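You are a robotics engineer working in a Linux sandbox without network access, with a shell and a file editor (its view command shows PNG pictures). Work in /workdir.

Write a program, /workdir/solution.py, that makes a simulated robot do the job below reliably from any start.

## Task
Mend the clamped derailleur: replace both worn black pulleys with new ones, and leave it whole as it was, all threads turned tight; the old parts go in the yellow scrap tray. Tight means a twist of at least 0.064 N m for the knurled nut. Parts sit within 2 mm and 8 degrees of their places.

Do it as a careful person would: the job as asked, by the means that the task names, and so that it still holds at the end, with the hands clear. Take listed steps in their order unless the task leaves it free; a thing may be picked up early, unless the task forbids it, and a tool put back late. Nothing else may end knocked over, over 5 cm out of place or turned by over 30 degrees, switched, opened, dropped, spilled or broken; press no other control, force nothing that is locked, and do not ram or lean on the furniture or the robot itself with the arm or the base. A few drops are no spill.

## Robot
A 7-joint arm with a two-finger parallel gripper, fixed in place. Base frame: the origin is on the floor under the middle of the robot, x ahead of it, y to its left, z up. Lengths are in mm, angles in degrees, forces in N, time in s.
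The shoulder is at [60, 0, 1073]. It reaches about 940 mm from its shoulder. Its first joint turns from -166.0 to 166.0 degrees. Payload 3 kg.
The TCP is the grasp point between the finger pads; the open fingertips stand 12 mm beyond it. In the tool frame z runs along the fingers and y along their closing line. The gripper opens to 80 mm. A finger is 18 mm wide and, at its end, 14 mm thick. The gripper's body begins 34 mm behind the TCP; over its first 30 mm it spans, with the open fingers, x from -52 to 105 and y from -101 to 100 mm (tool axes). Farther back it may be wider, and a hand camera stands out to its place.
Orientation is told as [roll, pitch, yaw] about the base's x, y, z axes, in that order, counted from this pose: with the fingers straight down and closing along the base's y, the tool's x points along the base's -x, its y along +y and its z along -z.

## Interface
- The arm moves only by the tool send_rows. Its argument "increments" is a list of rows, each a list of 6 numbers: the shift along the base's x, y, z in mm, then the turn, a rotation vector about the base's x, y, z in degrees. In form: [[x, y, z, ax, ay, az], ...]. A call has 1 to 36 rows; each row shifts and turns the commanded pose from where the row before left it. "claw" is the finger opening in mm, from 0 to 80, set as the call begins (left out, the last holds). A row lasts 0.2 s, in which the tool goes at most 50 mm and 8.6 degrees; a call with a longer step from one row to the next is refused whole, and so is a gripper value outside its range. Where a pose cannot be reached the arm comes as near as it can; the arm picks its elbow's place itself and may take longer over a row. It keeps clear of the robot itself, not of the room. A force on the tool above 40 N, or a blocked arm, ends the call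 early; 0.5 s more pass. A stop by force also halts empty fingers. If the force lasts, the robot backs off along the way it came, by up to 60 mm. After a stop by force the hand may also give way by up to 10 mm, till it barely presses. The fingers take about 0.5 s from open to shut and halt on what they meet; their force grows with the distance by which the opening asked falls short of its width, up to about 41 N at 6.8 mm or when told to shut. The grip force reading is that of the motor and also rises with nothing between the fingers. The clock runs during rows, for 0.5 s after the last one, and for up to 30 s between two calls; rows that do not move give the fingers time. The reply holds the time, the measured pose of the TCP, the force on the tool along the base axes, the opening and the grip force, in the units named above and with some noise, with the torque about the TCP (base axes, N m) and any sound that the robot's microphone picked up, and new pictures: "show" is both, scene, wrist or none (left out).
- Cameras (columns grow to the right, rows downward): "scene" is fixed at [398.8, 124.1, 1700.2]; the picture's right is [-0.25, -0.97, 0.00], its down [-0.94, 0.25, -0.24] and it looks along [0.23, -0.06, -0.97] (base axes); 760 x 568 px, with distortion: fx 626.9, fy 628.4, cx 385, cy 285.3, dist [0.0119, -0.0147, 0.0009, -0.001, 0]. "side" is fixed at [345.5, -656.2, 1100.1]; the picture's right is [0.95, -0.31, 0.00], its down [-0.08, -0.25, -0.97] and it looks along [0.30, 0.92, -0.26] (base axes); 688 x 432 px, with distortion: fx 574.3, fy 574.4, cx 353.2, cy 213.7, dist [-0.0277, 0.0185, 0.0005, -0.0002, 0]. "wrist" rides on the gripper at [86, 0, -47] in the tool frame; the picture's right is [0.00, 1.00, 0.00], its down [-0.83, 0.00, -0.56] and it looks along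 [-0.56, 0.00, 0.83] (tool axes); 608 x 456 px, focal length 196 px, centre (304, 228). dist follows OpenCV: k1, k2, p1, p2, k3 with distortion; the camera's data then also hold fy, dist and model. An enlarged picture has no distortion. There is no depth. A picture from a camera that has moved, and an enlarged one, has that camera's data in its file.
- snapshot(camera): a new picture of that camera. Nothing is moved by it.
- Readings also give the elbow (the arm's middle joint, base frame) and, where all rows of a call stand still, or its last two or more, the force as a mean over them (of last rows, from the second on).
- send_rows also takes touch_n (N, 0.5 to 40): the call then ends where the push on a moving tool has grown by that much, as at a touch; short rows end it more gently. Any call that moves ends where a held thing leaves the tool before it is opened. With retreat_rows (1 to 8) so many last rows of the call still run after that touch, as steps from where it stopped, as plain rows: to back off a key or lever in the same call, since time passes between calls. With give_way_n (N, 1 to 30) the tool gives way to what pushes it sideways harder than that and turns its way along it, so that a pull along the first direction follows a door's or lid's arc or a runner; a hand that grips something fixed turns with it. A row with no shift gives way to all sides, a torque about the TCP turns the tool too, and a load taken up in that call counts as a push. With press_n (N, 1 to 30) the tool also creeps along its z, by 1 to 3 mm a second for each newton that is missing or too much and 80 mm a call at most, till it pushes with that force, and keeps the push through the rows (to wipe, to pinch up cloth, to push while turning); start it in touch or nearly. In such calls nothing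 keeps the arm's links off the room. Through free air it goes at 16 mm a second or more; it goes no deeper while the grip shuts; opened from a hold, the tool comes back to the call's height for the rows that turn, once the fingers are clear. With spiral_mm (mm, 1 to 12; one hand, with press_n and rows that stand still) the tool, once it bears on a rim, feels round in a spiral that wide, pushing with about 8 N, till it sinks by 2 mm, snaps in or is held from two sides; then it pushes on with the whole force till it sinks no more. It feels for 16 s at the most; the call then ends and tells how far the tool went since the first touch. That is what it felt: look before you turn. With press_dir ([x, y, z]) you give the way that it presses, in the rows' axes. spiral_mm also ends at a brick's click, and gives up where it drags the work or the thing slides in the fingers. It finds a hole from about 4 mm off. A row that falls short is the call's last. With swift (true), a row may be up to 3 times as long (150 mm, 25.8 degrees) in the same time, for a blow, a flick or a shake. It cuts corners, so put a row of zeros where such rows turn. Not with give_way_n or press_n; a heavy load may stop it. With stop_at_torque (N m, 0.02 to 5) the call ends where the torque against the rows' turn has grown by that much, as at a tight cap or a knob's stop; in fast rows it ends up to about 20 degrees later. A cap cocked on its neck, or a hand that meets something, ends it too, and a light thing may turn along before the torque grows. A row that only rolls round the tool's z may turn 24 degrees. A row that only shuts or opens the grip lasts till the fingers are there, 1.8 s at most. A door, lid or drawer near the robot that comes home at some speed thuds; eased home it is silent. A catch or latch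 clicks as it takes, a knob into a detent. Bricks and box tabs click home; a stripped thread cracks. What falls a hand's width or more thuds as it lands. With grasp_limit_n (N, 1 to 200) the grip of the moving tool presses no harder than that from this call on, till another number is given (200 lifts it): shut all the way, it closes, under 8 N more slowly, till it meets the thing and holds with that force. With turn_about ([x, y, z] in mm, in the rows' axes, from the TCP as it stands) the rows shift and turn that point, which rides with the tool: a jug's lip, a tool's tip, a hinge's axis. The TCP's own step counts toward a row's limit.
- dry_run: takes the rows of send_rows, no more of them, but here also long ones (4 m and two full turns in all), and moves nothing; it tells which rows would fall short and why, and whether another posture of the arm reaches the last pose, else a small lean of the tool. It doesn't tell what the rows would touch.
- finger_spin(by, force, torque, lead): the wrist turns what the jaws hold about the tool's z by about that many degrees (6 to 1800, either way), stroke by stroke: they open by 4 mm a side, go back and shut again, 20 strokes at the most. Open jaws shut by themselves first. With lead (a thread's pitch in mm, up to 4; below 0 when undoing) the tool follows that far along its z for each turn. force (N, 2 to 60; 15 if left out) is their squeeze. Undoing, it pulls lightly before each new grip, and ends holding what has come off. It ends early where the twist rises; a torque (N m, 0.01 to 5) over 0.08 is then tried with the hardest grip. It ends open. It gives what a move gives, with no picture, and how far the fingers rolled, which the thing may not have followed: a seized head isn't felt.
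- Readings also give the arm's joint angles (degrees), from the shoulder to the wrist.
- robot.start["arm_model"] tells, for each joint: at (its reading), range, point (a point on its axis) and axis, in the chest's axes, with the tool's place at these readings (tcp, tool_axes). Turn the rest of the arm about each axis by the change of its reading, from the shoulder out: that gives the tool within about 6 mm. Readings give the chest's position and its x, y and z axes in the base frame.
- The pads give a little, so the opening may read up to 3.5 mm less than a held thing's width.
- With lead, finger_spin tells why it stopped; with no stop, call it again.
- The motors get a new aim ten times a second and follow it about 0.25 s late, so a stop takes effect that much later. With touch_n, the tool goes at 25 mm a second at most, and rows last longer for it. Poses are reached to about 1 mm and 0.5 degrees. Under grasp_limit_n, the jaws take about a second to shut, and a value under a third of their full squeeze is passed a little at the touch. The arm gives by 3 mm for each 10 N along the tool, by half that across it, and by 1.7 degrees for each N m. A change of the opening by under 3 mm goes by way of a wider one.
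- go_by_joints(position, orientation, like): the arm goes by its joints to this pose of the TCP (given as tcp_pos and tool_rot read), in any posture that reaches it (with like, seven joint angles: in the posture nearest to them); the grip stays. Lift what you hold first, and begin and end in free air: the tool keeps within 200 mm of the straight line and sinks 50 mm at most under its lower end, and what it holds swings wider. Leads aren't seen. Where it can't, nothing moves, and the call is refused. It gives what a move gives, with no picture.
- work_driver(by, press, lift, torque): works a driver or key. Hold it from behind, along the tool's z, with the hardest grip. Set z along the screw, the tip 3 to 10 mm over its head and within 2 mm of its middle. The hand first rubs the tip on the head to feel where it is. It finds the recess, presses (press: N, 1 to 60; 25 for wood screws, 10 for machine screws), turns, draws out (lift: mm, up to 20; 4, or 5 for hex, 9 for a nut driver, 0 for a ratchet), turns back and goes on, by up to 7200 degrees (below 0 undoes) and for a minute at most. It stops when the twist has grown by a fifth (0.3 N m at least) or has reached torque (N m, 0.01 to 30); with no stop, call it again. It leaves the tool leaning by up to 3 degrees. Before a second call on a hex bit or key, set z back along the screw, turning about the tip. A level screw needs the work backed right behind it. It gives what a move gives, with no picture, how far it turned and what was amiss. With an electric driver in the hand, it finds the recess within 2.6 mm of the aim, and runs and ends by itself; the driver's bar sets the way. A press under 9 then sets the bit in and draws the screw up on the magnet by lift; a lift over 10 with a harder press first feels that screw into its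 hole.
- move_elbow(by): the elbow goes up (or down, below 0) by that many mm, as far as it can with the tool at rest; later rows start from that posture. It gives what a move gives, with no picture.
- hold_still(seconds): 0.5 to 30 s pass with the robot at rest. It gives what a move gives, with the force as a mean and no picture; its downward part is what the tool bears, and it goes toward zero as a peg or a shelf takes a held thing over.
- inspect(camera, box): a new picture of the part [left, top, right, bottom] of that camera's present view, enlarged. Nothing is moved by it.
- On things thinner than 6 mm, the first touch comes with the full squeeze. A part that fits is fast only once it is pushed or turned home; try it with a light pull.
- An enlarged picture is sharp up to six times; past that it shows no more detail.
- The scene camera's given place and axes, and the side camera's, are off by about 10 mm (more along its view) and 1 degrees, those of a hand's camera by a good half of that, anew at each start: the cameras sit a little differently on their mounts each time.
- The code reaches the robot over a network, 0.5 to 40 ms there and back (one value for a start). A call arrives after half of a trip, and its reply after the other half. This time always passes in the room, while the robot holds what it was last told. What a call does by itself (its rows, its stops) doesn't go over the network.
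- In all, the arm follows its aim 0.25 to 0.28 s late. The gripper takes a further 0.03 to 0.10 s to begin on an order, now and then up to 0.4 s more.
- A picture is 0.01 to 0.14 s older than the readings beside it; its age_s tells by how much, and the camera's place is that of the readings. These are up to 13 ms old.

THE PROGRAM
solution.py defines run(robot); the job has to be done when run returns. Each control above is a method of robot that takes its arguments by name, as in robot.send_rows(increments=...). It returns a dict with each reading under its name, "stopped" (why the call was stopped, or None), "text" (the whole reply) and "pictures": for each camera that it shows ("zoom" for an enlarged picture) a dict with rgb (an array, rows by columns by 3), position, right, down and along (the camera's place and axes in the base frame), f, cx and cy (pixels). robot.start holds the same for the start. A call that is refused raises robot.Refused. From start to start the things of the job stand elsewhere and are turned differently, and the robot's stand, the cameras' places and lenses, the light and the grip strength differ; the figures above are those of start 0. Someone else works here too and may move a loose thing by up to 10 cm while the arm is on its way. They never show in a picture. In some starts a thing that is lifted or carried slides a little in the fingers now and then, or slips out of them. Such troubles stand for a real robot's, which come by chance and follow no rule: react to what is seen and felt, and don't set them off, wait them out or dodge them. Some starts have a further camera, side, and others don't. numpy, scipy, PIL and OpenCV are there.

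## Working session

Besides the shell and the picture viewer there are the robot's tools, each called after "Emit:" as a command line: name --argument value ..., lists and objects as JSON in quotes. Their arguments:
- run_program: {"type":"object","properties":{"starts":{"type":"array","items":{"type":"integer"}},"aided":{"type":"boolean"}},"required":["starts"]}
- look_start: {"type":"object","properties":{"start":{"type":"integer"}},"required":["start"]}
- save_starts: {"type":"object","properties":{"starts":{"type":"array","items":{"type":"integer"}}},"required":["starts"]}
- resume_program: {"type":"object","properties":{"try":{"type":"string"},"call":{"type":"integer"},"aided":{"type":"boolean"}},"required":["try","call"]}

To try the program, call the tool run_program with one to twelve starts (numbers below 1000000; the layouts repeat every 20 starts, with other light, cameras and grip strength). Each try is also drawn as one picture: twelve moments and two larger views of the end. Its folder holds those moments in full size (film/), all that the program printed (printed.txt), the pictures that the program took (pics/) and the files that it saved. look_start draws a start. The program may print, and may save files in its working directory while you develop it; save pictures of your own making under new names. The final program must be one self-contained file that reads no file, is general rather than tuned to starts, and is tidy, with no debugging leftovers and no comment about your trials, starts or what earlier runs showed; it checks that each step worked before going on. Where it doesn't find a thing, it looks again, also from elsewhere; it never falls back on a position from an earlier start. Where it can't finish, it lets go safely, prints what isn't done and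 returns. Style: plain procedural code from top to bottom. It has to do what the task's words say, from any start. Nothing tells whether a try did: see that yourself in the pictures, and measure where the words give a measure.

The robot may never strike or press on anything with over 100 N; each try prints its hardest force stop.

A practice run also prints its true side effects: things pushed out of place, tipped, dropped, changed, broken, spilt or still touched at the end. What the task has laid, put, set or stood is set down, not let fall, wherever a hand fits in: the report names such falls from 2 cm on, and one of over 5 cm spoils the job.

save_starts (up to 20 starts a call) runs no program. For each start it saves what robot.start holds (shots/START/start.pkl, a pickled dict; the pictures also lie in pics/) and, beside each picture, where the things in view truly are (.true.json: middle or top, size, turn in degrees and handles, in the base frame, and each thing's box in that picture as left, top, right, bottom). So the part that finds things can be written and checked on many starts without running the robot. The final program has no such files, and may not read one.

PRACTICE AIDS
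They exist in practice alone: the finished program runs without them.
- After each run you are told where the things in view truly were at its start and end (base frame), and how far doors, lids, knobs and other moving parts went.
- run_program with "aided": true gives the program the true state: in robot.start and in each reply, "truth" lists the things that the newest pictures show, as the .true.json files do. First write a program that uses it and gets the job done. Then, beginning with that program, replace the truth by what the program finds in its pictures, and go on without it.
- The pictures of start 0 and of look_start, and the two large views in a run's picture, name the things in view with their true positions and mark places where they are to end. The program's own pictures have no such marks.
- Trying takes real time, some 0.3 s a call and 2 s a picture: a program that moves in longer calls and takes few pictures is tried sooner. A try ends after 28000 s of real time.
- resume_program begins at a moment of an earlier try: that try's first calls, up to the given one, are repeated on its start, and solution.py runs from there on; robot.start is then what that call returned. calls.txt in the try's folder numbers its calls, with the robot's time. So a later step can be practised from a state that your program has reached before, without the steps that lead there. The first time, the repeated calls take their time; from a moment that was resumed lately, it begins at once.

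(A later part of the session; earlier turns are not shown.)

Emit:
run_program --starts '[40,41,42,43,44,45,46,47,48,49,50,51]' --aided true

```text
start 40: the program ran to its end; ended at 827 s after 586 calls; force stops 0; side effects: none; picture: runs/025_start40/film.png
truly, at the start (base frame, mm): cage plate middle [668.0, 95.0, 795.0], turned -90.0 degrees; new red pulley middle [536.0, -18.0, 762.0], turned -89.0 degrees; new red pulley middle [537.0, -94.0, 762.0], turned -89.0 degrees; knurled nut middle [668.0, 131.0, 798.0], turned -90.0 degrees; knurled nut middle [668.0, 59.0, 798.0], turned -90.0 degrees; worn black pulley middle [668.0, 131.0, 787.0], turned -90.0 degrees; worn black pulley middle [668.0, 59.0, 787.0], turned -90.0 degrees; yellow scrap tray top [639.0, 225.0, 747.0], turned -5.0 degrees; peg board middle [586.0, -55.0, 751.0], turned -89.0 degrees; yellow scrap tray middle [639.0, 226.0, 756.0], turned -5.0 degrees; shiny fourteen-tooth sprocket middle [608.0, -190.0, 777.0], turned -90.0 degrees; shiny eighteen-tooth sprocket middle [656.0, -190.0, 785.0], turned -90.0 degrees; shiny twenty-five-tooth sprocket middle [705.0, -190.0, 799.0], turned -90.0 degrees; shiny twenty-two-tooth sprocket middle [752.0, -190.0, 793.0], turned -90.0 degrees; slotted block middle [703.0, -190.0, 751.0], turned -90.0 degrees; shiny thirty-two-tooth sprocket middle [801.0, -190.0, 813.0], turned -90.0 degrees
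truly, at the end (base frame, mm): cage plate middle [668.0, 95.0, 795.0], turned -90.0 degrees; new red pulley middle [668.0, 131.0, 787.0], turned -130.0 degrees; new red pulley middle [668.0, 59.0, 787.0], turned -12.0 degrees; knurled nut middle [668.0, 131.0, 798.0], turned 3.0 degrees; knurled nut middle [668.0, 59.0, 798.0], turned 7.0 degrees; worn black pulley middle [638.0, 197.0, 752.0], turned 136.0 degrees; worn black pulley middle [638.0, 238.0, 752.0], turned -51.0 degrees; yellow scrap tray top [638.0, 224.0, 747.0], turned -5.0 degrees; yellow scrap tray middle [638.0, 224.0, 756.0], turned -5.0 degrees; peg board middle [586.0, -56.0, 751.0], turned -89.0 degrees; leaflet middle [946.0, 47.0, 873.0], turned -91.0 degrees; shiny eighteen-tooth sprocket middle [656.0, -190.0, 785.0], turned -90.0 degrees; shiny twenty-five-tooth sprocket middle [705.0, -190.0, 799.0], turned -90.0 degrees; shiny fourteen-tooth sprocket middle [608.0, -190.0, 777.0], turned -90.0 degrees; shiny twenty-two-tooth sprocket middle [752.0, -190.0, 793.0], turned -90.0 degrees; slotted block middle [703.0, -190.0, 751.0], turned -90.0 degrees
Done: new pulleys fitted, both nuts tight, worn pulleys in the tray.

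start 41: the program ran to its end; ended at 1001 s after 736 calls; force stops 1, the hardest at 40 N; side effects: none; picture: runs/025_start41/film.png
truly, at the start (base frame, mm): cage plate middle [618.0, 195.0, 795.0], turned -90.0 degrees; new red pulley middle [544.0, 93.0, 762.0], turned -91.0 degrees; new red pulley middle [543.0, 17.0, 762.0], turned -91.0 degrees; knurled nut middle [618.0, 231.0, 798.0], turned -90.0 degrees; knurled nut middle [618.0, 159.0, 798.0], turned -90.0 degrees; worn black pulley middle [618.0, 231.0, 787.0], turned -90.0 degrees; worn black pulley middle [618.0, 159.0, 787.0], turned -90.0 degrees; yellow scrap tray top [658.0, 350.0, 744.0], turned -90.0 degrees; shiny fourteen-tooth sprocket middle [558.0, -90.0, 777.0], turned -90.0 degrees; shiny eighteen-tooth sprocket middle [606.0, -90.0, 785.0], turned -90.0 degrees; peg board middle [594.0, 54.0, 751.0], turned -91.0 degrees; shiny twenty-five-tooth sprocket middle [655.0, -90.0, 799.0], turned -90.0 degrees; shiny twenty-two-tooth sprocket middle [702.0, -90.0, 793.0], turned -90.0 degrees; slotted block middle [653.0, -90.0, 751.0], turned -90.0 degrees; shiny thirty-two-tooth sprocket middle [751.0, -90.0, 813.0], turned -90.0 degrees; sprocket spacer middle [557.0, -212.0, 767.0], turned -90.0 degrees
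truly, at the end (base frame, mm): cage plate middle [618.0, 196.0, 795.0], turned -90.0 degrees; new red pulley middle [618.0, 232.0, 787.0], turned -66.0 degrees; new red pulley middle [617.0, 159.0, 787.0], turned -131.0 degrees; knurled nut middle [618.0, 231.0, 798.0], turned -125.0 degrees; knurled nut middle [618.0, 159.0, 798.0], turned 6.0 degrees; worn black pulley middle [627.0, 343.0, 748.0], turned -122.0 degrees; worn black pulley middle [674.0, 341.0, 749.0], turned -91.0 degrees; yellow scrap tray top [654.0, 351.0, 744.0], turned -91.0 degrees; yellow scrap tray middle [654.0, 351.0, 753.0], turned -91.0 degrees; leaflet middle [912.0, 171.0, 873.0], turned -92.0 degrees; peg board middle [594.0, 54.0, 751.0], turned -91.0 degrees; shiny twenty-five-tooth sprocket middle [655.0, -90.0, 799.0], turned -90.0 degrees; shiny twenty-two-tooth sprocket middle [702.0, -90.0, 793.0], turned -90.0 degrees; shiny eighteen-tooth sprocket middle [606.0, -90.0, 785.0], turned -90.0 degrees; shiny thirty-two-tooth sprocket middle [751.0, -90.0, 813.0], turned -90.0 degrees; shiny fourteen-tooth sprocket middle [558.0, -90.0, 777.0], turned -90.0 degrees
The knurled nut slipped out of the fingers; looking for it.
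The knurled nut slipped out of the fingers; looking for it.
Done: new pulleys fitted, both nuts tight, worn pulleys in the tray.

start 42: the program ran to its end; ended at 832 s after 582 calls; force stops 1, the hardest at 40 N; side effects: none; picture: runs/025_start42/film.png
truly, at the start (base frame, mm): cage plate middle [618.0, 145.0, 795.0], turned -90.0 degrees; new red pulley middle [557.0, 39.0, 762.0], turned -89.0 degrees; new red pulley middle [557.0, -37.0, 762.0], turned -89.0 degrees; knurled nut middle [618.0, 181.0, 798.0], turned -90.0 degrees; knurled nut middle [618.0, 109.0, 798.0], turned -90.0 degrees; worn black pulley middle [618.0, 181.0, 787.0], turned -90.0 degrees; worn black pulley middle [618.0, 109.0, 787.0], turned -90.0 degrees; yellow scrap tray top [523.0, 165.0, 747.0], turned 126.0 degrees; yellow scrap tray middle [522.0, 165.0, 756.0], turned 126.0 degrees
truly, at the end (base frame, mm): cage plate middle [618.0, 145.0, 795.0], turned -90.0 degrees; new red pulley middle [618.0, 181.0, 787.0], turned -100.0 degrees; new red pulley middle [618.0, 109.0, 787.0], turned -130.0 degrees; knurled nut middle [618.0, 181.0, 798.0], turned 12.0 degrees; knurled nut middle [618.0, 109.0, 798.0], turned 13.0 degrees; worn black pulley middle [491.0, 145.0, 750.0], turned 173.0 degrees; worn black pulley middle [532.0, 185.0, 752.0], turned -53.0 degrees; yellow scrap tray top [523.0, 166.0, 747.0], turned 126.0 degrees; yellow scrap tray middle [523.0, 166.0, 756.0], turned 126.0 degrees; peg board middle [607.0, 1.0, 751.0], turned -89.0 degrees; shiny fourteen-tooth sprocket middle [558.0, -140.0, 777.0], turned -90.0 degrees; shiny eighteen-tooth sprocket middle [606.0, -140.0, 785.0], turned -90.0 degrees; shiny twenty-five-tooth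 sprocket middle [655.0, -140.0, 799.0], turned -90.0 degrees; slotted block middle [653.0, -140.0, 751.0], turned -90.0 degrees; shiny twenty-two-tooth sprocket middle [703.0, -140.0, 793.0], turned -90.0 degrees; leaflet middle [922.0, 91.0, 873.0], turned -90.0 degrees
Done: new pulleys fitted, both nuts tight, worn pulleys in the tray.

start 43: the program ran to its end; ended at 738 s after 608 calls; force stops 3, the hardest at 40 N; side effects: none; picture: runs/025_start43/film.png
truly, at the start (base frame, mm): cage plate middle [668.0, 195.0, 795.0], turned -90.0 degrees; new red pulley middle [554.0, 92.0, 762.0], turned -95.0 degrees; new red pulley middle [548.0, 16.0, 762.0], turned -95.0 degrees; knurled nut middle [668.0, 231.0, 798.0], turned -90.0 degrees; knurled nut middle [668.0, 159.0, 798.0], turned -90.0 degrees; worn black pulley middle [668.0, 231.0, 787.0], turned -90.0 degrees; worn black pulley middle [668.0, 159.0, 787.0], turned -90.0 degrees; yellow scrap tray top [708.0, 350.0, 744.0], turned -90.0 degrees; yellow scrap tray middle [708.0, 350.0, 753.0], turned -90.0 degrees; peg board middle [601.0, 50.0, 751.0], turned -95.0 degrees
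truly, at the end (base frame, mm): cage plate middle [592.0, 166.0, 744.0], turned -89.0 degrees; new red pulley middle [668.0, 159.0, 787.0], turned -180.0 degrees; new red pulley middle [668.0, 231.0, 787.0], turned -100.0 degrees; knurled nut middle [517.0, 193.0, 745.0], turned -123.0 degrees; knurled nut middle [517.0, 244.0, 745.0], turned -123.0 degrees; worn black pulley middle [728.0, 342.0, 748.0], turned -90.0 degrees; worn black pulley middle [692.0, 342.0, 749.0], turned -85.0 degrees; yellow scrap tray top [711.0, 350.0, 744.0], turned -90.0 degrees; peg board middle [601.0, 50.0, 751.0], turned -95.0 degrees; yellow scrap tray middle [711.0, 350.0, 753.0], turned -90.0 degrees; shiny fourteen-tooth sprocket middle [608.0, -90.0, 777.0], turned -90.0 degrees; shiny eighteen-tooth sprocket middle [656.0, -90.0, 785.0], turned -90.0 degrees; shiny twenty-five-tooth sprocket middle [705.0, -90.0, 799.0], turned -90.0 degrees; shiny twenty-two-tooth sprocket middle [752.0, -90.0, 793.0], turned -90.0 degrees; slotted block middle [703.0, -90.0, 751.0], turned -90.0 degrees; shiny thirty-two-tooth sprocket middle [801.0, -90.0, 813.0], turned -90.0 degrees
The cage plate slipped out of the fingers; looking for it.
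Stopped: the cage plate could not be put in its place. Not done: put the plate back; screw the nuts on and tighten them; check the tray.

start 44: the program ran to its end; ended at 824 s after 580 calls; force stops 0; side effects: none; picture: runs/025_start44/film.png
truly, at the start (base frame, mm): cage plate middle [504.0, -370.0, 795.0], turned -135.0 degrees; new red pulley middle [386.0, -401.0, 762.0], turned -138.0 degrees; new red pulley middle [329.0, -452.0, 762.0], turned -138.0 degrees; knurled nut middle [530.0, -344.0, 798.0], turned -135.0 degrees; knurled nut middle [479.0, -395.0, 798.0], turned -135.0 degrees; worn black pulley middle [530.0, -344.0, 787.0], turned -135.0 degrees; worn black pulley middle [479.0, -395.0, 787.0], turned -135.0 degrees; yellow scrap tray top [642.0, -288.0, 744.0], turned -135.0 degrees
truly, at the end (base frame, mm): cage plate middle [504.0, -369.0, 795.0], turned -135.0 degrees; new red pulley middle [529.0, -344.0, 787.0], turned -111.0 degrees; new red pulley middle [479.0, -396.0, 787.0], turned -176.0 degrees; knurled nut middle [530.0, -344.0, 798.0], turned -30.0 degrees; knurled nut middle [479.0, -395.0, 798.0], turned -20.0 degrees; worn black pulley middle [654.0, -311.0, 748.0], turned -135.0 degrees; worn black pulley middle [627.0, -285.0, 749.0], turned -135.0 degrees; yellow scrap tray top [645.0, -291.0, 744.0], turned -135.0 degrees; yellow scrap tray middle [645.0, -291.0, 753.0], turned -135.0 degrees; peg board middle [391.0, -463.0, 751.0], turned -138.0 degrees; leaflet middle [707.0, -582.0, 873.0], turned -136.0 degrees; shiny twenty-five-tooth sprocket middle [329.0, -597.0, 799.0], turned -135.0 degrees; shiny eighteen-tooth sprocket middle [294.0, -563.0, 785.0], turned -135.0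 degrees; shiny twenty-two-tooth sprocket middle [362.0, -631.0, 793.0], turned -135.0 degrees; shiny fourteen-tooth sprocket middle [260.0, -529.0, 777.0], turned -135.0 degrees; shiny thirty-two-tooth sprocket middle [397.0, -666.0, 813.0], turned -135.0 degrees
Done: new pulleys fitted, both nuts tight, worn pulleys in the tray.

start 45: the program ran to its end; ended at 819 s after 573 calls; force stops 0; side effects: none; picture: runs/025_start45/film.png
truly, at the start (base frame, mm): cage plate middle [668.0, 195.0, 795.0], turned -90.0 degrees; new red pulley middle [623.0, 83.0, 762.0], turned -92.0 degrees; new red pulley middle [621.0, 7.0, 762.0], turned -92.0 degrees; knurled nut middle [668.0, 231.0, 798.0], turned -90.0 degrees; knurled nut middle [668.0, 159.0, 798.0], turned -90.0 degrees; worn black pulley middle [668.0, 231.0, 787.0], turned -90.0 degrees; worn black pulley middle [668.0, 159.0, 787.0], turned -90.0 degrees; yellow scrap tray top [677.0, 323.0, 747.0], turned 171.0 degrees; shiny fourteen-tooth sprocket middle [608.0, -90.0, 777.0], turned -90.0 degrees; shiny eighteen-tooth sprocket middle [656.0, -90.0, 785.0], turned -90.0 degrees; sprocket spacer middle [607.0, -212.0, 767.0], turned -90.0 degrees; shiny twenty-five-tooth sprocket middle [705.0, -90.0, 799.0], turned -90.0 degrees; sprocket spacer middle [671.0, -212.0, 767.0], turned -90.0 degrees; lockring middle [603.0, -300.0, 747.0], turned -90.0 degrees; shiny twenty-two-tooth sprocket middle [752.0, -90.0, 793.0], turned -90.0 degrees; slotted block middle [703.0, -90.0, 751.0], turned -90.0 degrees
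truly, at the end (base frame, mm): cage plate middle [668.0, 195.0, 795.0], turned -90.0 degrees; new red pulley middle [667.0, 231.0, 787.0], turned -98.0 degrees; new red pulley middle [668.0, 159.0, 787.0], turned -115.0 degrees; knurled nut middle [668.0, 231.0, 798.0], turned 81.0 degrees; knurled nut middle [668.0, 159.0, 798.0], turned 11.0 degrees; worn black pulley middle [670.0, 290.0, 753.0], turned 129.0 degrees; worn black pulley middle [677.0, 333.0, 752.0], turned -48.0 degrees; yellow scrap tray top [674.0, 319.0, 747.0], turned 171.0 degrees; yellow scrap tray middle [674.0, 320.0, 756.0], turned 171.0 degrees; peg board middle [672.0, 43.0, 751.0], turned -92.0 degrees; leaflet middle [970.0, 176.0, 873.0], turned -94.0 degrees; shiny twenty-five-tooth sprocket middle [705.0, -90.0, 799.0], turned -90.0 degrees; shiny eighteen-tooth sprocket middle [656.0, -90.0, 785.0], turned -90.0 degrees; shiny twenty-two-tooth sprocket middle [752.0, -90.0, 793.0], turned -90.0 degrees; shiny fourteen-tooth sprocket middle [608.0, -90.0, 777.0], turned -90.0 degrees; shiny thirty-two-tooth sprocket middle [801.0, -90.0, 813.0], turned -90.0 degrees
Done: new pulleys fitted, both nuts tight, worn pulleys in the tray.

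start 46: the program ran to its end; ended at 843 s after 582 calls; force stops 0; side effects: none; picture: runs/025_start46/film.png
truly, at the start (base frame, mm): cage plate middle [668.0, 195.0, 795.0], turned -90.0 degrees; new red pulley middle [591.0, 103.0, 762.0], turned -100.0 degrees; new red pulley middle [577.0, 28.0, 762.0], turned -100.0 degrees; knurled nut middle [668.0, 231.0, 798.0], turned -90.0 degrees; knurled nut middle [668.0, 159.0, 798.0], turned -90.0 degrees; worn black pulley middle [668.0, 231.0, 787.0], turned -90.0 degrees; worn black pulley middle [668.0, 159.0, 787.0], turned -90.0 degrees; yellow scrap tray top [708.0, 350.0, 744.0], turned -90.0 degrees; shiny fourteen-tooth sprocket middle [608.0, -90.0, 777.0], turned -90.0 degrees; shiny eighteen-tooth sprocket middle [656.0, -90.0, 785.0], turned -90.0 degrees; shiny twenty-five-tooth sprocket middle [705.0, -90.0, 799.0], turned -90.0 degrees; sprocket spacer middle [607.0, -212.0, 767.0], turned -90.0 degrees; sprocket spacer middle [671.0, -212.0, 767.0], turned -90.0 degrees; shiny twenty-two-tooth sprocket middle [752.0, -90.0, 793.0], turned -90.0 degrees; slotted block middle [703.0, -90.0, 751.0], turned -90.0 degrees; peg board middle [634.0, 57.0, 751.0], turned -100.0 degrees
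truly, at the end (base frame, mm): cage plate middle [668.0, 195.0, 795.0], turned -90.0 degrees; new red pulley middle [668.0, 231.0, 787.0], turned -50.0 degrees; new red pulley middle [668.0, 159.0, 787.0], turned -164.0 degrees; knurled nut middle [668.0, 231.0, 798.0], turned 19.0 degrees; knurled nut middle [668.0, 159.0, 798.0], turned -64.0 degrees; worn black pulley middle [733.0, 340.0, 748.0], turned -130.0 degrees; worn black pulley middle [696.0, 346.0, 749.0], turned -88.0 degrees; yellow scrap tray top [713.0, 346.0, 744.0], turned -91.0 degrees; yellow scrap tray middle [713.0, 346.0, 753.0], turned -91.0 degrees; peg board middle [634.0, 57.0, 751.0], turned -100.0 degrees; leaflet middle [956.0, 126.0, 873.0], turned -82.0 degrees; shiny twenty-five-tooth sprocket middle [705.0, -90.0, 799.0], turned -90.0 degrees; shiny eighteen-tooth sprocket middle [656.0, -90.0, 785.0], turned -90.0 degrees; shiny twenty-two-tooth sprocket middle [752.0, -90.0, 793.0], turned -90.0 degrees; shiny fourteen-tooth sprocket middle [608.0, -90.0, 777.0], turned -90.0 degrees; shiny thirty-two-tooth sprocket middle [801.0, -90.0, 813.0], turned -90.0 degrees
Done: new pulleys fitted, both nuts tight, worn pulleys in the tray.

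start 47: the program ran to its end; ended at 885 s after 636 calls; force stops 0; side effects: none; picture: runs/025_start47/film.png
truly, at the start (base frame, mm): cage plate middle [618.0, 195.0, 795.0], turned -90.0 degrees; new red pulley middle [570.0, 84.0, 762.0], turned -94.0 degrees; new red pulley middle [564.0, 8.0, 762.0], turned -94.0 degrees; knurled nut middle [618.0, 231.0, 798.0], turned -90.0 degrees; knurled nut middle [618.0, 159.0, 798.0], turned -90.0 degrees; worn black pulley middle [618.0, 231.0, 787.0], turned -90.0 degrees; worn black pulley middle [618.0, 159.0, 787.0], turned -90.0 degrees; yellow scrap tray top [530.0, 242.0, 744.0], turned 8.0 degrees; shiny fourteen-tooth sprocket middle [558.0, -90.0, 777.0], turned -90.0 degrees; shiny eighteen-tooth sprocket middle [606.0, -90.0, 785.0], turned -90.0 degrees; yellow scrap tray middle [530.0, 242.0, 753.0], turned 8.0 degrees; peg board middle [617.0, 42.0, 751.0], turned -94.0 degrees; shiny twenty-five-tooth sprocket middle [655.0, -90.0, 799.0], turned -90.0 degrees; slotted block middle [653.0, -90.0, 751.0], turned -90.0 degrees; shiny twenty-two-tooth sprocket middle [702.0, -90.0, 793.0], turned -90.0 degrees; sprocket spacer middle [557.0, -212.0, 767.0], turned -90.0 degrees
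truly, at the end (base frame, mm): cage plate middle [618.0, 195.0, 795.0], turned -90.0 degrees; new red pulley middle [618.0, 231.0, 787.0], turned -102.0 degrees; new red pulley middle [618.0, 159.0, 787.0], turned -98.0 degrees; knurled nut middle [618.0, 231.0, 798.0], turned 156.0 degrees; knurled nut middle [618.0, 159.0, 798.0], turned -13.0 degrees; worn black pulley middle [526.0, 268.0, 748.0], turned 143.0 degrees; worn black pulley middle [533.0, 217.0, 748.0], turned -38.0 degrees; yellow scrap tray top [531.0, 244.0, 744.0], turned 7.0 degrees; yellow scrap tray middle [531.0, 244.0, 753.0], turned 7.0 degrees; peg board middle [617.0, 43.0, 751.0], turned -94.0 degrees; shiny fourteen-tooth sprocket middle [558.0, -90.0, 777.0], turned -90.0 degrees; shiny eighteen-tooth sprocket middle [606.0, -90.0, 785.0], turned -90.0 degrees; shiny twenty-five-tooth sprocket middle [655.0, -90.0, 799.0], turned -90.0 degrees; slotted block middle [653.0, -90.0, 751.0], turned -90.0 degrees; shiny twenty-two-tooth sprocket middle [702.0, -90.0, 793.0], turned -90.0 degrees; leaflet middle [917.0, 188.0, 873.0], turned -86.0 degrees
The new red pulley slipped out of the fingers; looking for it.
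Done: new pulleys fitted, both nuts tight, worn pulleys in the tray.

start 48: the program ran to its end; ended at 805 s after 568 calls; force stops 0; side effects: none; picture: runs/025_start48/film.png
truly, at the start (base frame, mm): cage plate middle [718.0, 195.0, 795.0], turned -90.0 degrees; new red pulley middle [620.0, 106.0, 762.0], turned -98.0 degrees; new red pulley middle [609.0, 31.0, 762.0], turned -98.0 degrees; knurled nut middle [718.0, 231.0, 798.0], turned -90.0 degrees; knurled nut middle [718.0, 159.0, 798.0], turned -90.0 degrees; worn black pulley middle [718.0, 231.0, 787.0], turned -90.0 degrees; worn black pulley middle [718.0, 159.0, 787.0], turned -90.0 degrees; yellow scrap tray top [755.0, 323.0, 747.0], turned 31.0 degrees; peg board middle [664.0, 62.0, 751.0], turned -98.0 degrees; shiny fourteen-tooth sprocket middle [658.0, -90.0, 777.0], turned -90.0 degrees; shiny eighteen-tooth sprocket middle [706.0, -90.0, 785.0], turned -90.0 degrees; shiny twenty-five-tooth sprocket middle [755.0, -90.0, 799.0], turned -90.0 degrees; slotted block middle [753.0, -90.0, 751.0], turned -90.0 degrees; sprocket spacer middle [657.0, -212.0, 767.0], turned -90.0 degrees
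truly, at the end (base frame, mm): cage plate middle [718.0, 195.0, 795.0], turned -90.0 degrees; new red pulley middle [718.0, 231.0, 787.0], turned -49.0 degrees; new red pulley middle [718.0, 159.0, 787.0], turned -99.0 degrees; knurled nut middle [718.0, 231.0, 798.0], turned 10.0 degrees; knurled nut middle [718.0, 159.0, 798.0], turned 8.0 degrees; worn black pulley middle [738.0, 353.0, 750.0], turned -96.0 degrees; worn black pulley middle [780.0, 309.0, 752.0], turned -145.0 degrees; yellow scrap tray top [761.0, 321.0, 747.0], turned 34.0 degrees; yellow scrap tray middle [761.0, 321.0, 756.0], turned 34.0 degrees; leaflet middle [1031.0, 195.0, 873.0], turned -90.0 degrees; peg board middle [664.0, 62.0, 751.0], turned -98.0 degrees; shiny twenty-five-tooth sprocket middle [755.0, -90.0, 799.0], turned -90.0 degrees; shiny thirty-two-tooth sprocket middle [851.0, -90.0, 813.0], turned -90.0 degrees; shiny twenty-two-tooth sprocket middle [802.0, -90.0, 793.0], turned -90.0 degrees; shiny eighteen-tooth sprocket middle [706.0, -90.0, 785.0], turned -90.0 degrees; slotted block middle [753.0, -90.0, 751.0], turned -90.0 degrees
Done: new pulleys fitted, both nuts tight, worn pulleys in the tray.

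start 49: the program ran to its end; ended at 820 s after 569 calls; force stops 0; side effects: none; picture: runs/025_start49/film.png
truly, at the start (base frame, mm): cage plate middle [370.0, 646.0, 795.0], turned -45.0 degrees; new red pulley middle [345.0, 467.0, 762.0], turned -48.0 degrees; new red pulley middle [395.0, 410.0, 762.0], turned -48.0 degrees; knurled nut middle [344.0, 671.0, 798.0], turned -45.0 degrees; knurled nut middle [395.0, 620.0, 798.0], turned -45.0 degrees; worn black pulley middle [344.0, 671.0, 787.0], turned -45.0 degrees; worn black pulley middle [395.0, 620.0, 787.0], turned -45.0 degrees; yellow scrap tray top [272.0, 699.0, 747.0], turned 152.0 degrees; yellow scrap tray middle [272.0, 700.0, 756.0], turned 152.0 degrees
truly, at the end (base frame, mm): cage plate middle [370.0, 645.0, 795.0], turned -45.0 degrees; new red pulley middle [344.0, 671.0, 787.0], turned -86.0 degrees; new red pulley middle [395.0, 620.0, 787.0], turned -135.0 degrees; knurled nut middle [344.0, 671.0, 798.0], turned 23.0 degrees; knurled nut middle [395.0, 620.0, 798.0], turned 45.0 degrees; worn black pulley middle [260.0, 672.0, 751.0], turned -164.0 degrees; worn black pulley middle [285.0, 716.0, 751.0], turned 18.0 degrees; yellow scrap tray top [273.0, 693.0, 747.0], turned 152.0 degrees; yellow scrap tray middle [273.0, 693.0, 756.0], turned 152.0 degrees; peg board middle [407.0, 472.0, 751.0], turned -48.0 degrees; leaflet middle [613.0, 837.0, 873.0], turned -43.0 degrees; shiny twenty-five-tooth sprocket middle [597.0, 470.0, 799.0], turned -45.0 degrees; shiny eighteen-tooth sprocket middle [563.0, 436.0, 785.0], turned -45.0 degrees; shiny fourteen-tooth sprocket middle [529.0, 402.0, 777.0], turned -45.0 degrees; shiny twenty-two-tooth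 sprocket middle [631.0, 504.0, 793.0], turned -45.0 degrees; shiny thirty-two-tooth sprocket middle [666.0, 538.0, 813.0], turned -45.0 degrees
Done: new pulleys fitted, both nuts tight, worn pulleys in the tray.

start 50: the program ran to its end; ended at 970 s after 678 calls; force stops 0; side effects: none; picture: runs/025_start50/film.png
truly, at the start (base frame, mm): cage plate middle [618.0, 245.0, 795.0], turned -90.0 degrees; new red pulley middle [549.0, 133.0, 762.0], turned -88.0 degrees; new red pulley middle [551.0, 57.0, 762.0], turned -88.0 degrees; knurled nut middle [618.0, 281.0, 798.0], turned -90.0 degrees; knurled nut middle [618.0, 209.0, 798.0], turned -90.0 degrees; worn black pulley middle [618.0, 281.0, 787.0], turned -90.0 degrees; worn black pulley middle [618.0, 209.0, 787.0], turned -90.0 degrees; yellow scrap tray top [658.0, 400.0, 744.0], turned -90.0 degrees
truly, at the end (base frame, mm): cage plate middle [618.0, 245.0, 795.0], turned -90.0 degrees; new red pulley middle [618.0, 282.0, 787.0], turned -66.0 degrees; new red pulley middle [618.0, 209.0, 787.0], turned -131.0 degrees; knurled nut middle [618.0, 281.0, 798.0], turned 6.0 degrees; knurled nut middle [618.0, 209.0, 798.0], turned -126.0 degrees; worn black pulley middle [633.0, 387.0, 748.0], turned -124.0 degrees; worn black pulley middle [680.0, 388.0, 749.0], turned -89.0 degrees; yellow scrap tray top [660.0, 397.0, 744.0], turned -89.0 degrees; yellow scrap tray middle [660.0, 397.0, 753.0], turned -89.0 degrees; leaflet middle [908.0, 205.0, 873.0], turned -96.0 degrees; peg board middle [600.0, 97.0, 751.0], turned -88.0 degrees; shiny twenty-five-tooth sprocket middle [655.0, -40.0, 799.0], turned -90.0 degrees; shiny twenty-two-tooth sprocket middle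 [702.0, -40.0, 793.0], turned -90.0 degrees; shiny thirty-two-tooth sprocket middle [751.0, -40.0, 813.0], turned -90.0 degrees; shiny eighteen-tooth sprocket middle [606.0, -40.0, 785.0], turned -90.0 degrees
The knurled nut slipped out of the fingers; looking for it.
Done: new pulleys fitted, both nuts tight, worn pulleys in the tray.

start 51: the program ran to its end; ended at 837 s after 579 calls; force stops 0; side effects: none; picture: runs/025_start51/film.png
truly, at the start (base frame, mm): cage plate middle [668.0, 245.0, 795.0], turned -90.0 degrees; new red pulley middle [622.0, 133.0, 762.0], turned -90.0 degrees; new red pulley middle [622.0, 57.0, 762.0], turned -90.0 degrees; knurled nut middle [668.0, 281.0, 798.0], turned -90.0 degrees; knurled nut middle [668.0, 209.0, 798.0], turned -90.0 degrees; worn black pulley middle [668.0, 281.0, 787.0], turned -90.0 degrees; worn black pulley middle [668.0, 209.0, 787.0], turned -90.0 degrees; yellow scrap tray top [708.0, 400.0, 744.0], turned -90.0 degrees
truly, at the end (base frame, mm): cage plate middle [668.0, 245.0, 795.0], turned -90.0 degrees; new red pulley middle [668.0, 281.0, 787.0], turned -49.0 degrees; new red pulley middle [668.0, 209.0, 787.0], turned -114.0 degrees; knurled nut middle [668.0, 281.0, 798.0], turned 12.0 degrees; knurled nut middle [668.0, 209.0, 798.0], turned 8.0 degrees; worn black pulley middle [733.0, 392.0, 748.0], turned -121.0 degrees; worn black pulley middle [698.0, 396.0, 749.0], turned -90.0 degrees; yellow scrap tray top [716.0, 397.0, 744.0], turned -90.0 degrees; yellow scrap tray middle [716.0, 397.0, 753.0], turned -90.0 degrees; peg board middle [672.0, 94.0, 751.0], turned -90.0 degrees; leaflet middle [948.0, 156.0, 873.0], turned -91.0 degrees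; shiny twenty-five-tooth sprocket middle [705.0, -40.0, 799.0], turned -90.0 degrees; shiny eighteen-tooth sprocket middle [656.0, -40.0, 785.0], turned -90.0 degrees; shiny twenty-two-tooth sprocket middle [752.0, -40.0, 793.0], turned -90.0 degrees; shiny fourteen-tooth sprocket middle [608.0, -40.0, 777.0], turned -90.0 degrees; shiny thirty-two-tooth sprocket middle [801.0, -40.0, 813.0], turned -90.0 degrees
Done: new pulleys fitted, both nuts tight, worn pulleys in the tray.
```

```bash
cd /workdir && python3 ev.py 025_start4[1237] | cut -c1-170; python3 ev.py 025_start50 | cut -c1-170; awk '/PRINT The cage/{f=1} f' runs/025_start43/log.txt | grep -E "choose_grip|fit cage plate 2|pick/move|pick  ?[0-9]|bring/pick " | cut -c1-190 | head -70
```

```text
025_start41 cpu 85.12
   #206    measure_grip [0.45, 0.02, -17.0] [-0.05, 0.08, -0.03]
   #311 bring/mount/slip_on (617.7,230.5,792.6) y89.8 F[-1, 0, 3] w47.8 the tool went since the first touch: [-1.0, -0.1, -17.3] stopped in ro
   #341 bring/mount/slip_on (617.2,159.8,792.7) y-90.2 F[-1, 0, 4] w47.7 the tool went since the first touch: [-0.9, -0.4, 0.0] stopped in row 
   #376 bring/mount/slip_on (617.9,195.4,806.4) y90.2 F[-1, -2, 4] w13.0 the tool went since the first touch: [-0.2, -0.5, -9.4] stopped in row
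   #404 slip_on/travel/move (581.0,220.5,831.8) y102.6 F[-1, -1, 0] w0.2 heard: thud stopped in row 14: the held thing left the tool
   #404 PRINT The knurled nut slipped out of the fingers; looking for it.
   #451 park/set_down/move (467.0,192.1,762.3) y90.0 F[-1, 1, 0] w0.0 stopped in row 5: the force on the tool passed its limit at 40 N (the 
   #451 PRINT The knurled nut slipped out of the fingers; looking for it.
   #519 turn_over/tip/move (467.6,138.5,755.2) y90.2 F[0, 0, 1] w13.8 stopped in row 9: touch
   #548 turn_over/tip/move (466.3,138.0,755.3) y90.1 F[0, 0, 0] w13.8 stopped in row 9: touch
   #552    start_thread left nut False
025_start42 cpu 57.78
   #312 bring/mount/slip_on (618.3,181.2,792.0) y-90.5 F[0, 1, 5] w47.4 the tool went since the first touch: [0.2, 0.4, -0.3] stopped in row 2
   #346 bring/mount/slip_on (617.9,110.4,793.6) y-89.5 F[-1, 0, 5] w47.5 the tool went since the first touch: [-0.5, -0.5, 0.0] stopped in row 
   #382 bring/mount/slip_on (617.8,144.4,805.5) y89.9 F[-2, 1, 4] w12.5 the tool went since the first touch: [-0.9, 0.3, -9.4] stopped in row 
   #405 pick/settle/move (415.5,114.6,752.4) y0.2 F[2, 1, 1] w27.6 stopped in row 1: the force on the tool passed its limit at 40 N (the 
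025_start43 cpu 88.67
   #269 bring/pick/move (662.4,157.1,809.6) y90.5 F[-19, -2, 2] w34.1 stopped in row 7: touch
   #369 bring/mount/slip_on (668.4,159.5,792.3) y-89.8 F[1, 2, 4] w47.5 the tool went since the first touch: [0.7, 0.5, 0.0] stopped in row 2:
   #424 slip_on/travel/move (668.2,196.3,832.1) y89.9 F[0, 0, 0] w0.0 stopped in row 9: the held thing left the tool
   #424 PRINT The cage plate slipped out of the fingers; looking for it.
   #447 bring/pick/move (592.3,165.8,767.3) y91.6 F[-1, -1, -1] w27.9 stopped in row 7: the force on the tool passed its limit at 40 N (the 
   #461 bring/pick/move (592.3,166.8,766.2) y91.8 F[0, 0, 0] w19.2 stopped in row 7: touch
   #474 bring/pick/move (592.6,165.9,766.8) y91.5 F[1, 0, 0] w28.3 stopped in row 7: touch
   #487 bring/pick/move (590.9,165.2,766.2) y91.5 F[1, 0, 0] w19.0 stopped in row 7: touch
   #502 bring/pick/move (592.4,164.3,766.8) y91.5 F[0, 1, -1] w27.8 stopped in row 7: touch
   #519 bring/pick/move (592.1,166.7,766.8) y91.5 F[-1, -1, 0] w19.0 stopped in row 7: the force on the tool passed its limit at 40 N (the 
   #532 bring/pick/move (593.4,165.6,767.3) y91.4 F[0, 1, 0] w28.0 stopped in row 7: touch
   #545 bring/pick/move (592.8,167.1,766.2) y91.3 F[0, 0, 0] w19.1 stopped in row 8: touch
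   #561 bring/pick/move (590.4,164.6,766.3) y91.3 F[-1, -1, 2] w27.8 stopped in row 7: touch
   #577 bring/pick/move (591.4,166.9,766.1) y91.8 F[0, 0, 0] w19.0 stopped in row 8: touch
   #591 bring/pick/move (591.6,164.9,766.0) y91.5 F[0, 0, 0] w28.3 stopped in row 8: touch
   #604 bring/pick/move (590.8,166.4,767.3) y91.3 F[-1, 0, 1] w19.3 stopped in row 8: the force on the tool passed its limit at 40 N (the 
   #606 PRINT Stopped: the cage plate could not be put in its place. Not done: put the plate back;
025_start47 cpu 65.51
   #126 unscrew/move (618.7,161.2,810.7) y45.2 F[0, -1, 1] w21.0 stopped in row 5: touch
   #127 unscrew/settle/move (618.1,161.0,810.6) y45.2 F[0, -1, 1] w21.0 stopped in row 1: touch
   #128 strokes/settle/move (618.4,161.2,810.3) y45.2 F[0, 1, 0] w21.0 stopped in row 1: touch
   #210    measure_grip [0.8, -0.14, -16.24] [0.02, 0.29, -0.25]
   #316 bring/mount/slip_on (617.7,231.0,795.2) y-89.6 F[-1, 1, 5] w47.0 the tool went since the first touch: [-0.3, 0.9, 0.0] stopped in row 2
   #341 slip_on/travel/move (617.3,153.2,831.3) y-88.7 F[0, 1, 0] w0.0 stopped in row 7: the held thing left the tool
   #341 PRINT The new red pulley slipped out of the fingers; looking for it.
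   #395 bring/mount/slip_on (618.0,159.0,796.6) y-89.7 F[0, 0, 4] w47.2 the tool went since the first touch: [-0.3, 2.8, -18.4] stopped in row
   #433 bring/mount/slip_on (617.6,194.9,806.0) y89.7 F[-1, 0, 5] w12.9 the tool went since the first touch: [-0.4, -0.2, 0.1] stopped in row 
025_start50 cpu 88.49
   #167 PRINT The knurled nut slipped out of the fingers; looking for it.
   #329 bring/mount/slip_on (618.1,281.6,791.6) y89.7 F[-1, -1, 3] w47.2 the tool went since the first touch: [-0.4, 0.1, -10.0] stopped in row
   #551 turn_over/tip/move (466.7,242.2,755.2) y90.0 F[-1, 0, 0] w13.8 stopped in row 8: touch
   #572 turn_over/tip/move (466.6,243.0,755.2) y89.9 F[0, 0, 1] w13.8 stopped in row 10: touch
   #576    start_thread right nut False
    choose_grip [91.56, 0.0, -0.0] [0.0, 0.0, 15.4] 28
    fit cage plate 2 [591.69, 166.15, 740.28] yaw 91.56 slant 0.42 score 0.78 TRUE [592.0, 166.0, 744.0] yaw -89.0 tilt 0
#442 bring/pick/move 582.4 590.7 166.2 787.0 r 0.0 -0.1 91.4 F 0.5 -0.7 -0.7 Mz 0.04 w 27.9 g 0.0 j2 31/-40 | -0.21 0.55 -6.02
#447 bring/pick/move 587.1 592.3 165.8 767.3 r -0.7 0.2 91.6 F -0.7 -1.2 -0.8 Mz 0.0 w 27.9 g 0.0 j2 34/-39 stopped in row 7: the force on the tool passed its limit at 40 N (the readings are
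#449 bring/pick/move 588.8 591.2 164.7 793.9 r 0.6 -0.1 91.7 F -0.2 -0.8 -0.6 Mz -0.02 w 27.9 g 0.1 j2 30/-46 | -1.81 -0.05 26.38
    choose_grip [91.48, 0.0, -0.0] [0.0, 0.0, 15.4] 18.8
    fit cage plate 2 [591.78, 166.2, 740.22] yaw 91.54 slant 0.74 score 0.77 TRUE [592.0, 166.0, 744.0] yaw -89.0 tilt 0
#459 bring/pick/move 597.2 591.1 166.5 787.3 r 0.0 0.0 91.2 F 0.2 0.7 0.7 Mz 0.03 w 19.2 g 0.1 j2 31/-41 | -0.72 0.6 -7.18
#461 bring/pick/move 599.9 592.3 166.8 766.2 r -0.2 0.0 91.8 F -0.1 0.2 -0.5 Mz 0.03 w 19.2 g 0.1 j2 34/-41 stopped in row 7: touch | 0.38 0.4 -31.68
#463 bring/pick/move 601.3 592.0 166.1 793.5 r 0.3 0.1 91.3 F 0.0 0.0 0.7 Mz 0.0 w 19.2 g 0.1 j2 30/-39 | -0.62 -0.5 27.32
    choose_grip [91.56, 0.0, -0.0] [0.0, 0.0, 15.4] 28
    fit cage plate 2 [591.8, 166.08, 740.09] yaw 91.51 slant 0.6 score 0.78 TRUE [592.0, 166.0, 744.0] yaw -89.0 tilt 0
#473 bring/pick/move 610.0 591.8 166.3 788.1 r -0.1 0.3 91.5 F 0.2 -0.1 -0.1 Mz -0.03 w 28.3 g 0.1 j2 31/-44 | -0.2 0.88 -6.11
#474 bring/pick/move 612.0 592.6 165.9 766.8 r -0.3 -0.2 91.5 F 0.8 0.2 -0.2 Mz 0.02 w 28.3 g 0.1 j2 34/-45 stopped in row 7: touch | 0.0 -0.22 -32.61
#476 bring/pick/move 613.5 590.5 166.9 791.9 r 0.3 -0.1 91.5 F -0.5 0.3 -0.3 Mz -0.01 w 28.3 g 0.1 j2 30/-42 | -1.1 -0.82 26.39
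    choose_grip [91.51, 0.0, -0.0] [0.0, 0.0, 15.4] 18.8
    fit cage plate 2 [591.78, 165.98, 740.54] yaw 91.53 slant 0.01 score 0.78 TRUE [592.0, 166.0, 744.0] yaw -89.0 tilt 0
#486 bring/pick/move 622.0 592.0 165.6 787.4 r 0.2 -0.2 91.5 F 0.7 0.2 -0.4 Mz 0.01 w 19.0 g 0.0 j2 31/-46 | 0.18 0.28 -6.76
#487 bring/pick/move 624.0 590.9 165.2 766.2 r -0.5 -0.1 91.5 F 0.8 0.1 0.5 Mz 0.0 w 19.0 g 0.1 j2 34/-45 stopped in row 7: touch | -0.22 0.38 -31.46
#489 bring/pick/move 625.4 591.4 167.7 795.6 r 0.2 0.1 91.5 F 0.0 -0.6 -0.7 Mz 0.0 w 19.0 g 0.1 j2 30/-43 | 0.48 0.98 27.04
    choose_grip [91.56, 0.0, -0.0] [0.0, 0.0, 15.4] 28
    fit cage plate 2 [591.7, 165.95, 740.3] yaw 91.58 slant 0.52 score 0.77 TRUE [592.0, 166.0, 744.0] yaw -89.0 tilt 0
#499 bring/pick/move 633.7 591.0 166.1 787.5 r 0.1 -0.3 91.5 F -0.4 -0.8 -0.4 Mz -0.02 w 27.8 g 0.1 j2 31/-44 | -0.5 -0.95 -6.7
#502 bring/pick/move 637.1 592.4 164.3 766.8 r -0.3 0.3 91.5 F -0.2 0.9 -0.7 Mz 0.0 w 27.8 g 0.0 j2 34/-42 stopped in row 7: touch | -0.1 0.35 -32.0
#504 bring/pick/move 638.6 591.1 166.5 794.3 r 0.4 -0.1 91.5 F -0.3 0.1 -0.2 Mz 0.0 w 27.8 g 0.0 j2 30/-47 | 0.5 0.85 26.9
    choose_grip [91.44, 0.0, -0.0] [0.0, 0.0, 15.4] 18.8
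    fit cage plate 2 [591.64, 166.15, 740.25] yaw 91.5 slant 0.43 score 0.78 TRUE [592.0, 166.0, 744.0] yaw -89.0 tilt 0
#514 bring/pick/move 647.1 591.1 165.3 786.5 r 0.0 0.3 91.5 F -0.4 -0.3 0.9 Mz -0.02 w 19.0 g 0.1 j2 31/-43 | 0.04 -0.55 -5.95
#519 bring/pick/move 651.8 592.1 166.7 766.8 r -0.2 0.2 91.5 F -1.0 -0.7 -0.1 Mz -0.03 w 19.0 g 0.1 j2 34/-43 stopped in row 7: the force on the tool passed its limit at 40 N (the readings a
#521 bring/pick/move 653.4 591.4 168.8 794.1 r 0.1 -0.3 91.6 F -0.4 -0.8 0.2 Mz 0.0 w 19.0 g 0.1 j2 30/-46 | -0.56 -0.55 26.85
    choose_grip [91.5, 0.0, -0.0] [0.0, 0.0, 15.4] 28
    fit cage plate 2 [591.81, 166.07, 740.18] yaw 91.5 slant 0.56 score 0.78 TRUE [592.0, 166.0, 744.0] yaw -89.0 tilt 0
#531 bring/pick/move 661.9 591.5 165.9 788.1 r 0.1 -0.3 91.5 F -0.3 0.1 0.1 Mz 0.02 w 28.0 g 0.0 j2 31/-45 | 0.51 -0.83 -4.52
#532 bring/pick/move 663.9 593.4 165.6 767.3 r -0.3 -0.3 91.4 F 0.4 0.6 0.3 Mz 0.01 w 28.0 g 0.0 j2 34/-48 stopped in row 7: touch | 0.31 0.17 -32.52
#534 bring/pick/move 665.4 590.2 166.8 794.3 r -0.1 -0.2 91.9 F -0.7 0.3 -0.2 Mz 0.03 w 28.0 g 0.0 j2 30/-48 | -1.19 0.77 26.48
    choose_grip [91.48, 0.0, -0.0] [0.0, 0.0, 15.4] 18.8
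    fit cage plate 2 [591.83, 166.06, 740.38] yaw 91.49 slant 0.2 score 0.78 TRUE [592.0, 166.0, 744.0] yaw -89.0 tilt 0
#544 bring/pick/move 674.1 591.9 166.4 788.4 r 0.0 0.1 91.5 F 0.1 0.2 0.0 Mz -0.02 w 19.1 g 0.0 j2 31/-46 | 1.53 -0.04 -5.42
#545 bring/pick/move 676.1 592.8 167.1 766.2 r -0.5 -0.3 91.3 F 0.1 0.1 0.0 Mz 0.01 w 19.1 g 0.1 j2 34/-47 stopped in row 8: touch | -0.07 -0.34 -32.62
#547 bring/pick/move 677.5 590.9 166.1 793.2 r 0.5 -0.1 91.7 F 0.4 0.0 -0.1 Mz 0.01 w 19.1 g 0.2 j2 30/-48 | -1.17 -0.94 26.78
    choose_grip [91.57, 0.0, -0.0] [0.0, 0.0, 15.4] 28
    fit cage plate 2 [591.74, 165.99, 740.48] yaw 91.54 slant 0.37 score 0.78 TRUE [592.0, 166.0, 744.0] yaw -89.0 tilt 0
#557 bring/pick/move 686.3 591.4 165.3 788.1 r -0.1 0.1 91.7 F -0.8 0.8 -0.1 Mz 0.0 w 27.8 g 0.0 j2 31/-47 | -0.36 0.39 -6.02
#561 bring/pick/move 690.4 590.4 164.6 766.3 r -0.3 -0.1 91.3 F -1.0 -1.0 2.3 Mz -0.02 w 27.8 g 0.1 j2 34/-47 stopped in row 7: touch | -0.36 0.09 -32.32
#563 bring/pick/move 692.0 592.1 168.1 793.1 r 0.1 -0.1 91.8 F -1.5 0.7 0.1 Mz 0.03 w 27.8 g 0.1 j2 31/-47 | 1.24 1.49 27.08
    choose_grip [91.5, 0.0, -0.0] [0.0, 0.0, 15.4] 18.8
    fit cage plate 2 [591.76, 166.03, 740.28] yaw 91.53 slant 0.14 score 0.78 TRUE [592.0, 166.0, 744.0] yaw -89.0 tilt 0
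#573 bring/pick/move 700.8 591.4 166.6 788.6 r -0.4 -0.2 91.3 F 0.2 -0.5 0.2 Mz 0.03 w 19.0 g 0.0 j2 31/-47 | -0.44 1.93 -6.22
#577 bring/pick/move 705.1 591.4 166.9 766.1 r -0.5 0.0 91.8 F 0.0 0.3 -0.3 Mz -0.01 w 19.0 g 0.0 j2 34/-47 stopped in row 8: touch | -0.04 0.13 -31.82
#579 bring/pick/move 706.6 590.7 167.8 791.4 r 0.6 -0.1 91.4 F 0.6 0.2 -1.1 Mz 0.01 w 19.0 g 0.0 j2 31/-49 | -0.04 -0.87 26.58
    choose_grip [91.49, 0.0, -0.0] [0.0, 0.0, 15.4] 28
    fit cage plate 2 [591.59, 166.21, 740.25] yaw 91.48 slant 0.43 score 0.78 TRUE [592.0, 166.0, 744.0] yaw -89.0 tilt 0
#589 bring/pick/move 715.1 591.7 166.9 788.0 r 0.0 -0.2 91.4 F -0.1 0.3 -0.3 Mz 0.01 w 28.3 g 0.0 j2 31/-52 | 0.39 -1.69 -4.95
#591 bring/pick/move 717.9 591.6 164.9 766.0 r -0.4 -0.2 91.5 F -0.2 0.3 -0.1 Mz 0.0 w 28.3 g 0.1 j2 34/-49 stopped in row 8: touch | -0.41 0.21 -32.25
#593 bring/pick/move 719.3 591.5 166.3 793.6 r 0.0 -0.1 91.9 F -0.5 -0.5 -0.2 Mz -0.03 w 28.3 g 0.1 j2 31/-51 | 0.59 1.71 26.35
    choose_grip [91.55, 0.0, -0.0] [0.0, 0.0, 15.4] 18.8
    fit cage plate 2 [591.72, 165.86, 740.72] yaw 91.57 slant 0.26 score 0.78 TRUE [592.0, 166.0, 744.0] yaw -89.0 tilt 0
#603 bring/pick/move 727.7 591.6 165.5 788.4 r 0.1 -0.1 91.4 F -0.1 0.9 0.0 Mz 0.03 w 19.3 g 0.0 j2 31/-49 | 0.02 1.46 -4.48
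#604 bring/pick/move 729.7 590.8 166.4 767.3 r -0.8 -0.1 91.3 F -0.7 0.0 0.6 Mz 0.03 w 19.3 g 0.1 j2 34/-52 stopped in row 8: the force on the tool passed its limit at 40 N (the readings are
#606 bring/pick/move 731.1 590.8 167.6 792.2 r 0.4 -0.3 92.0 F -0.4 -0.3 0.0 Mz -0.02 w 19.3 g 0.1 j2 31/-49 | -0.08 -0.74 27.02
```

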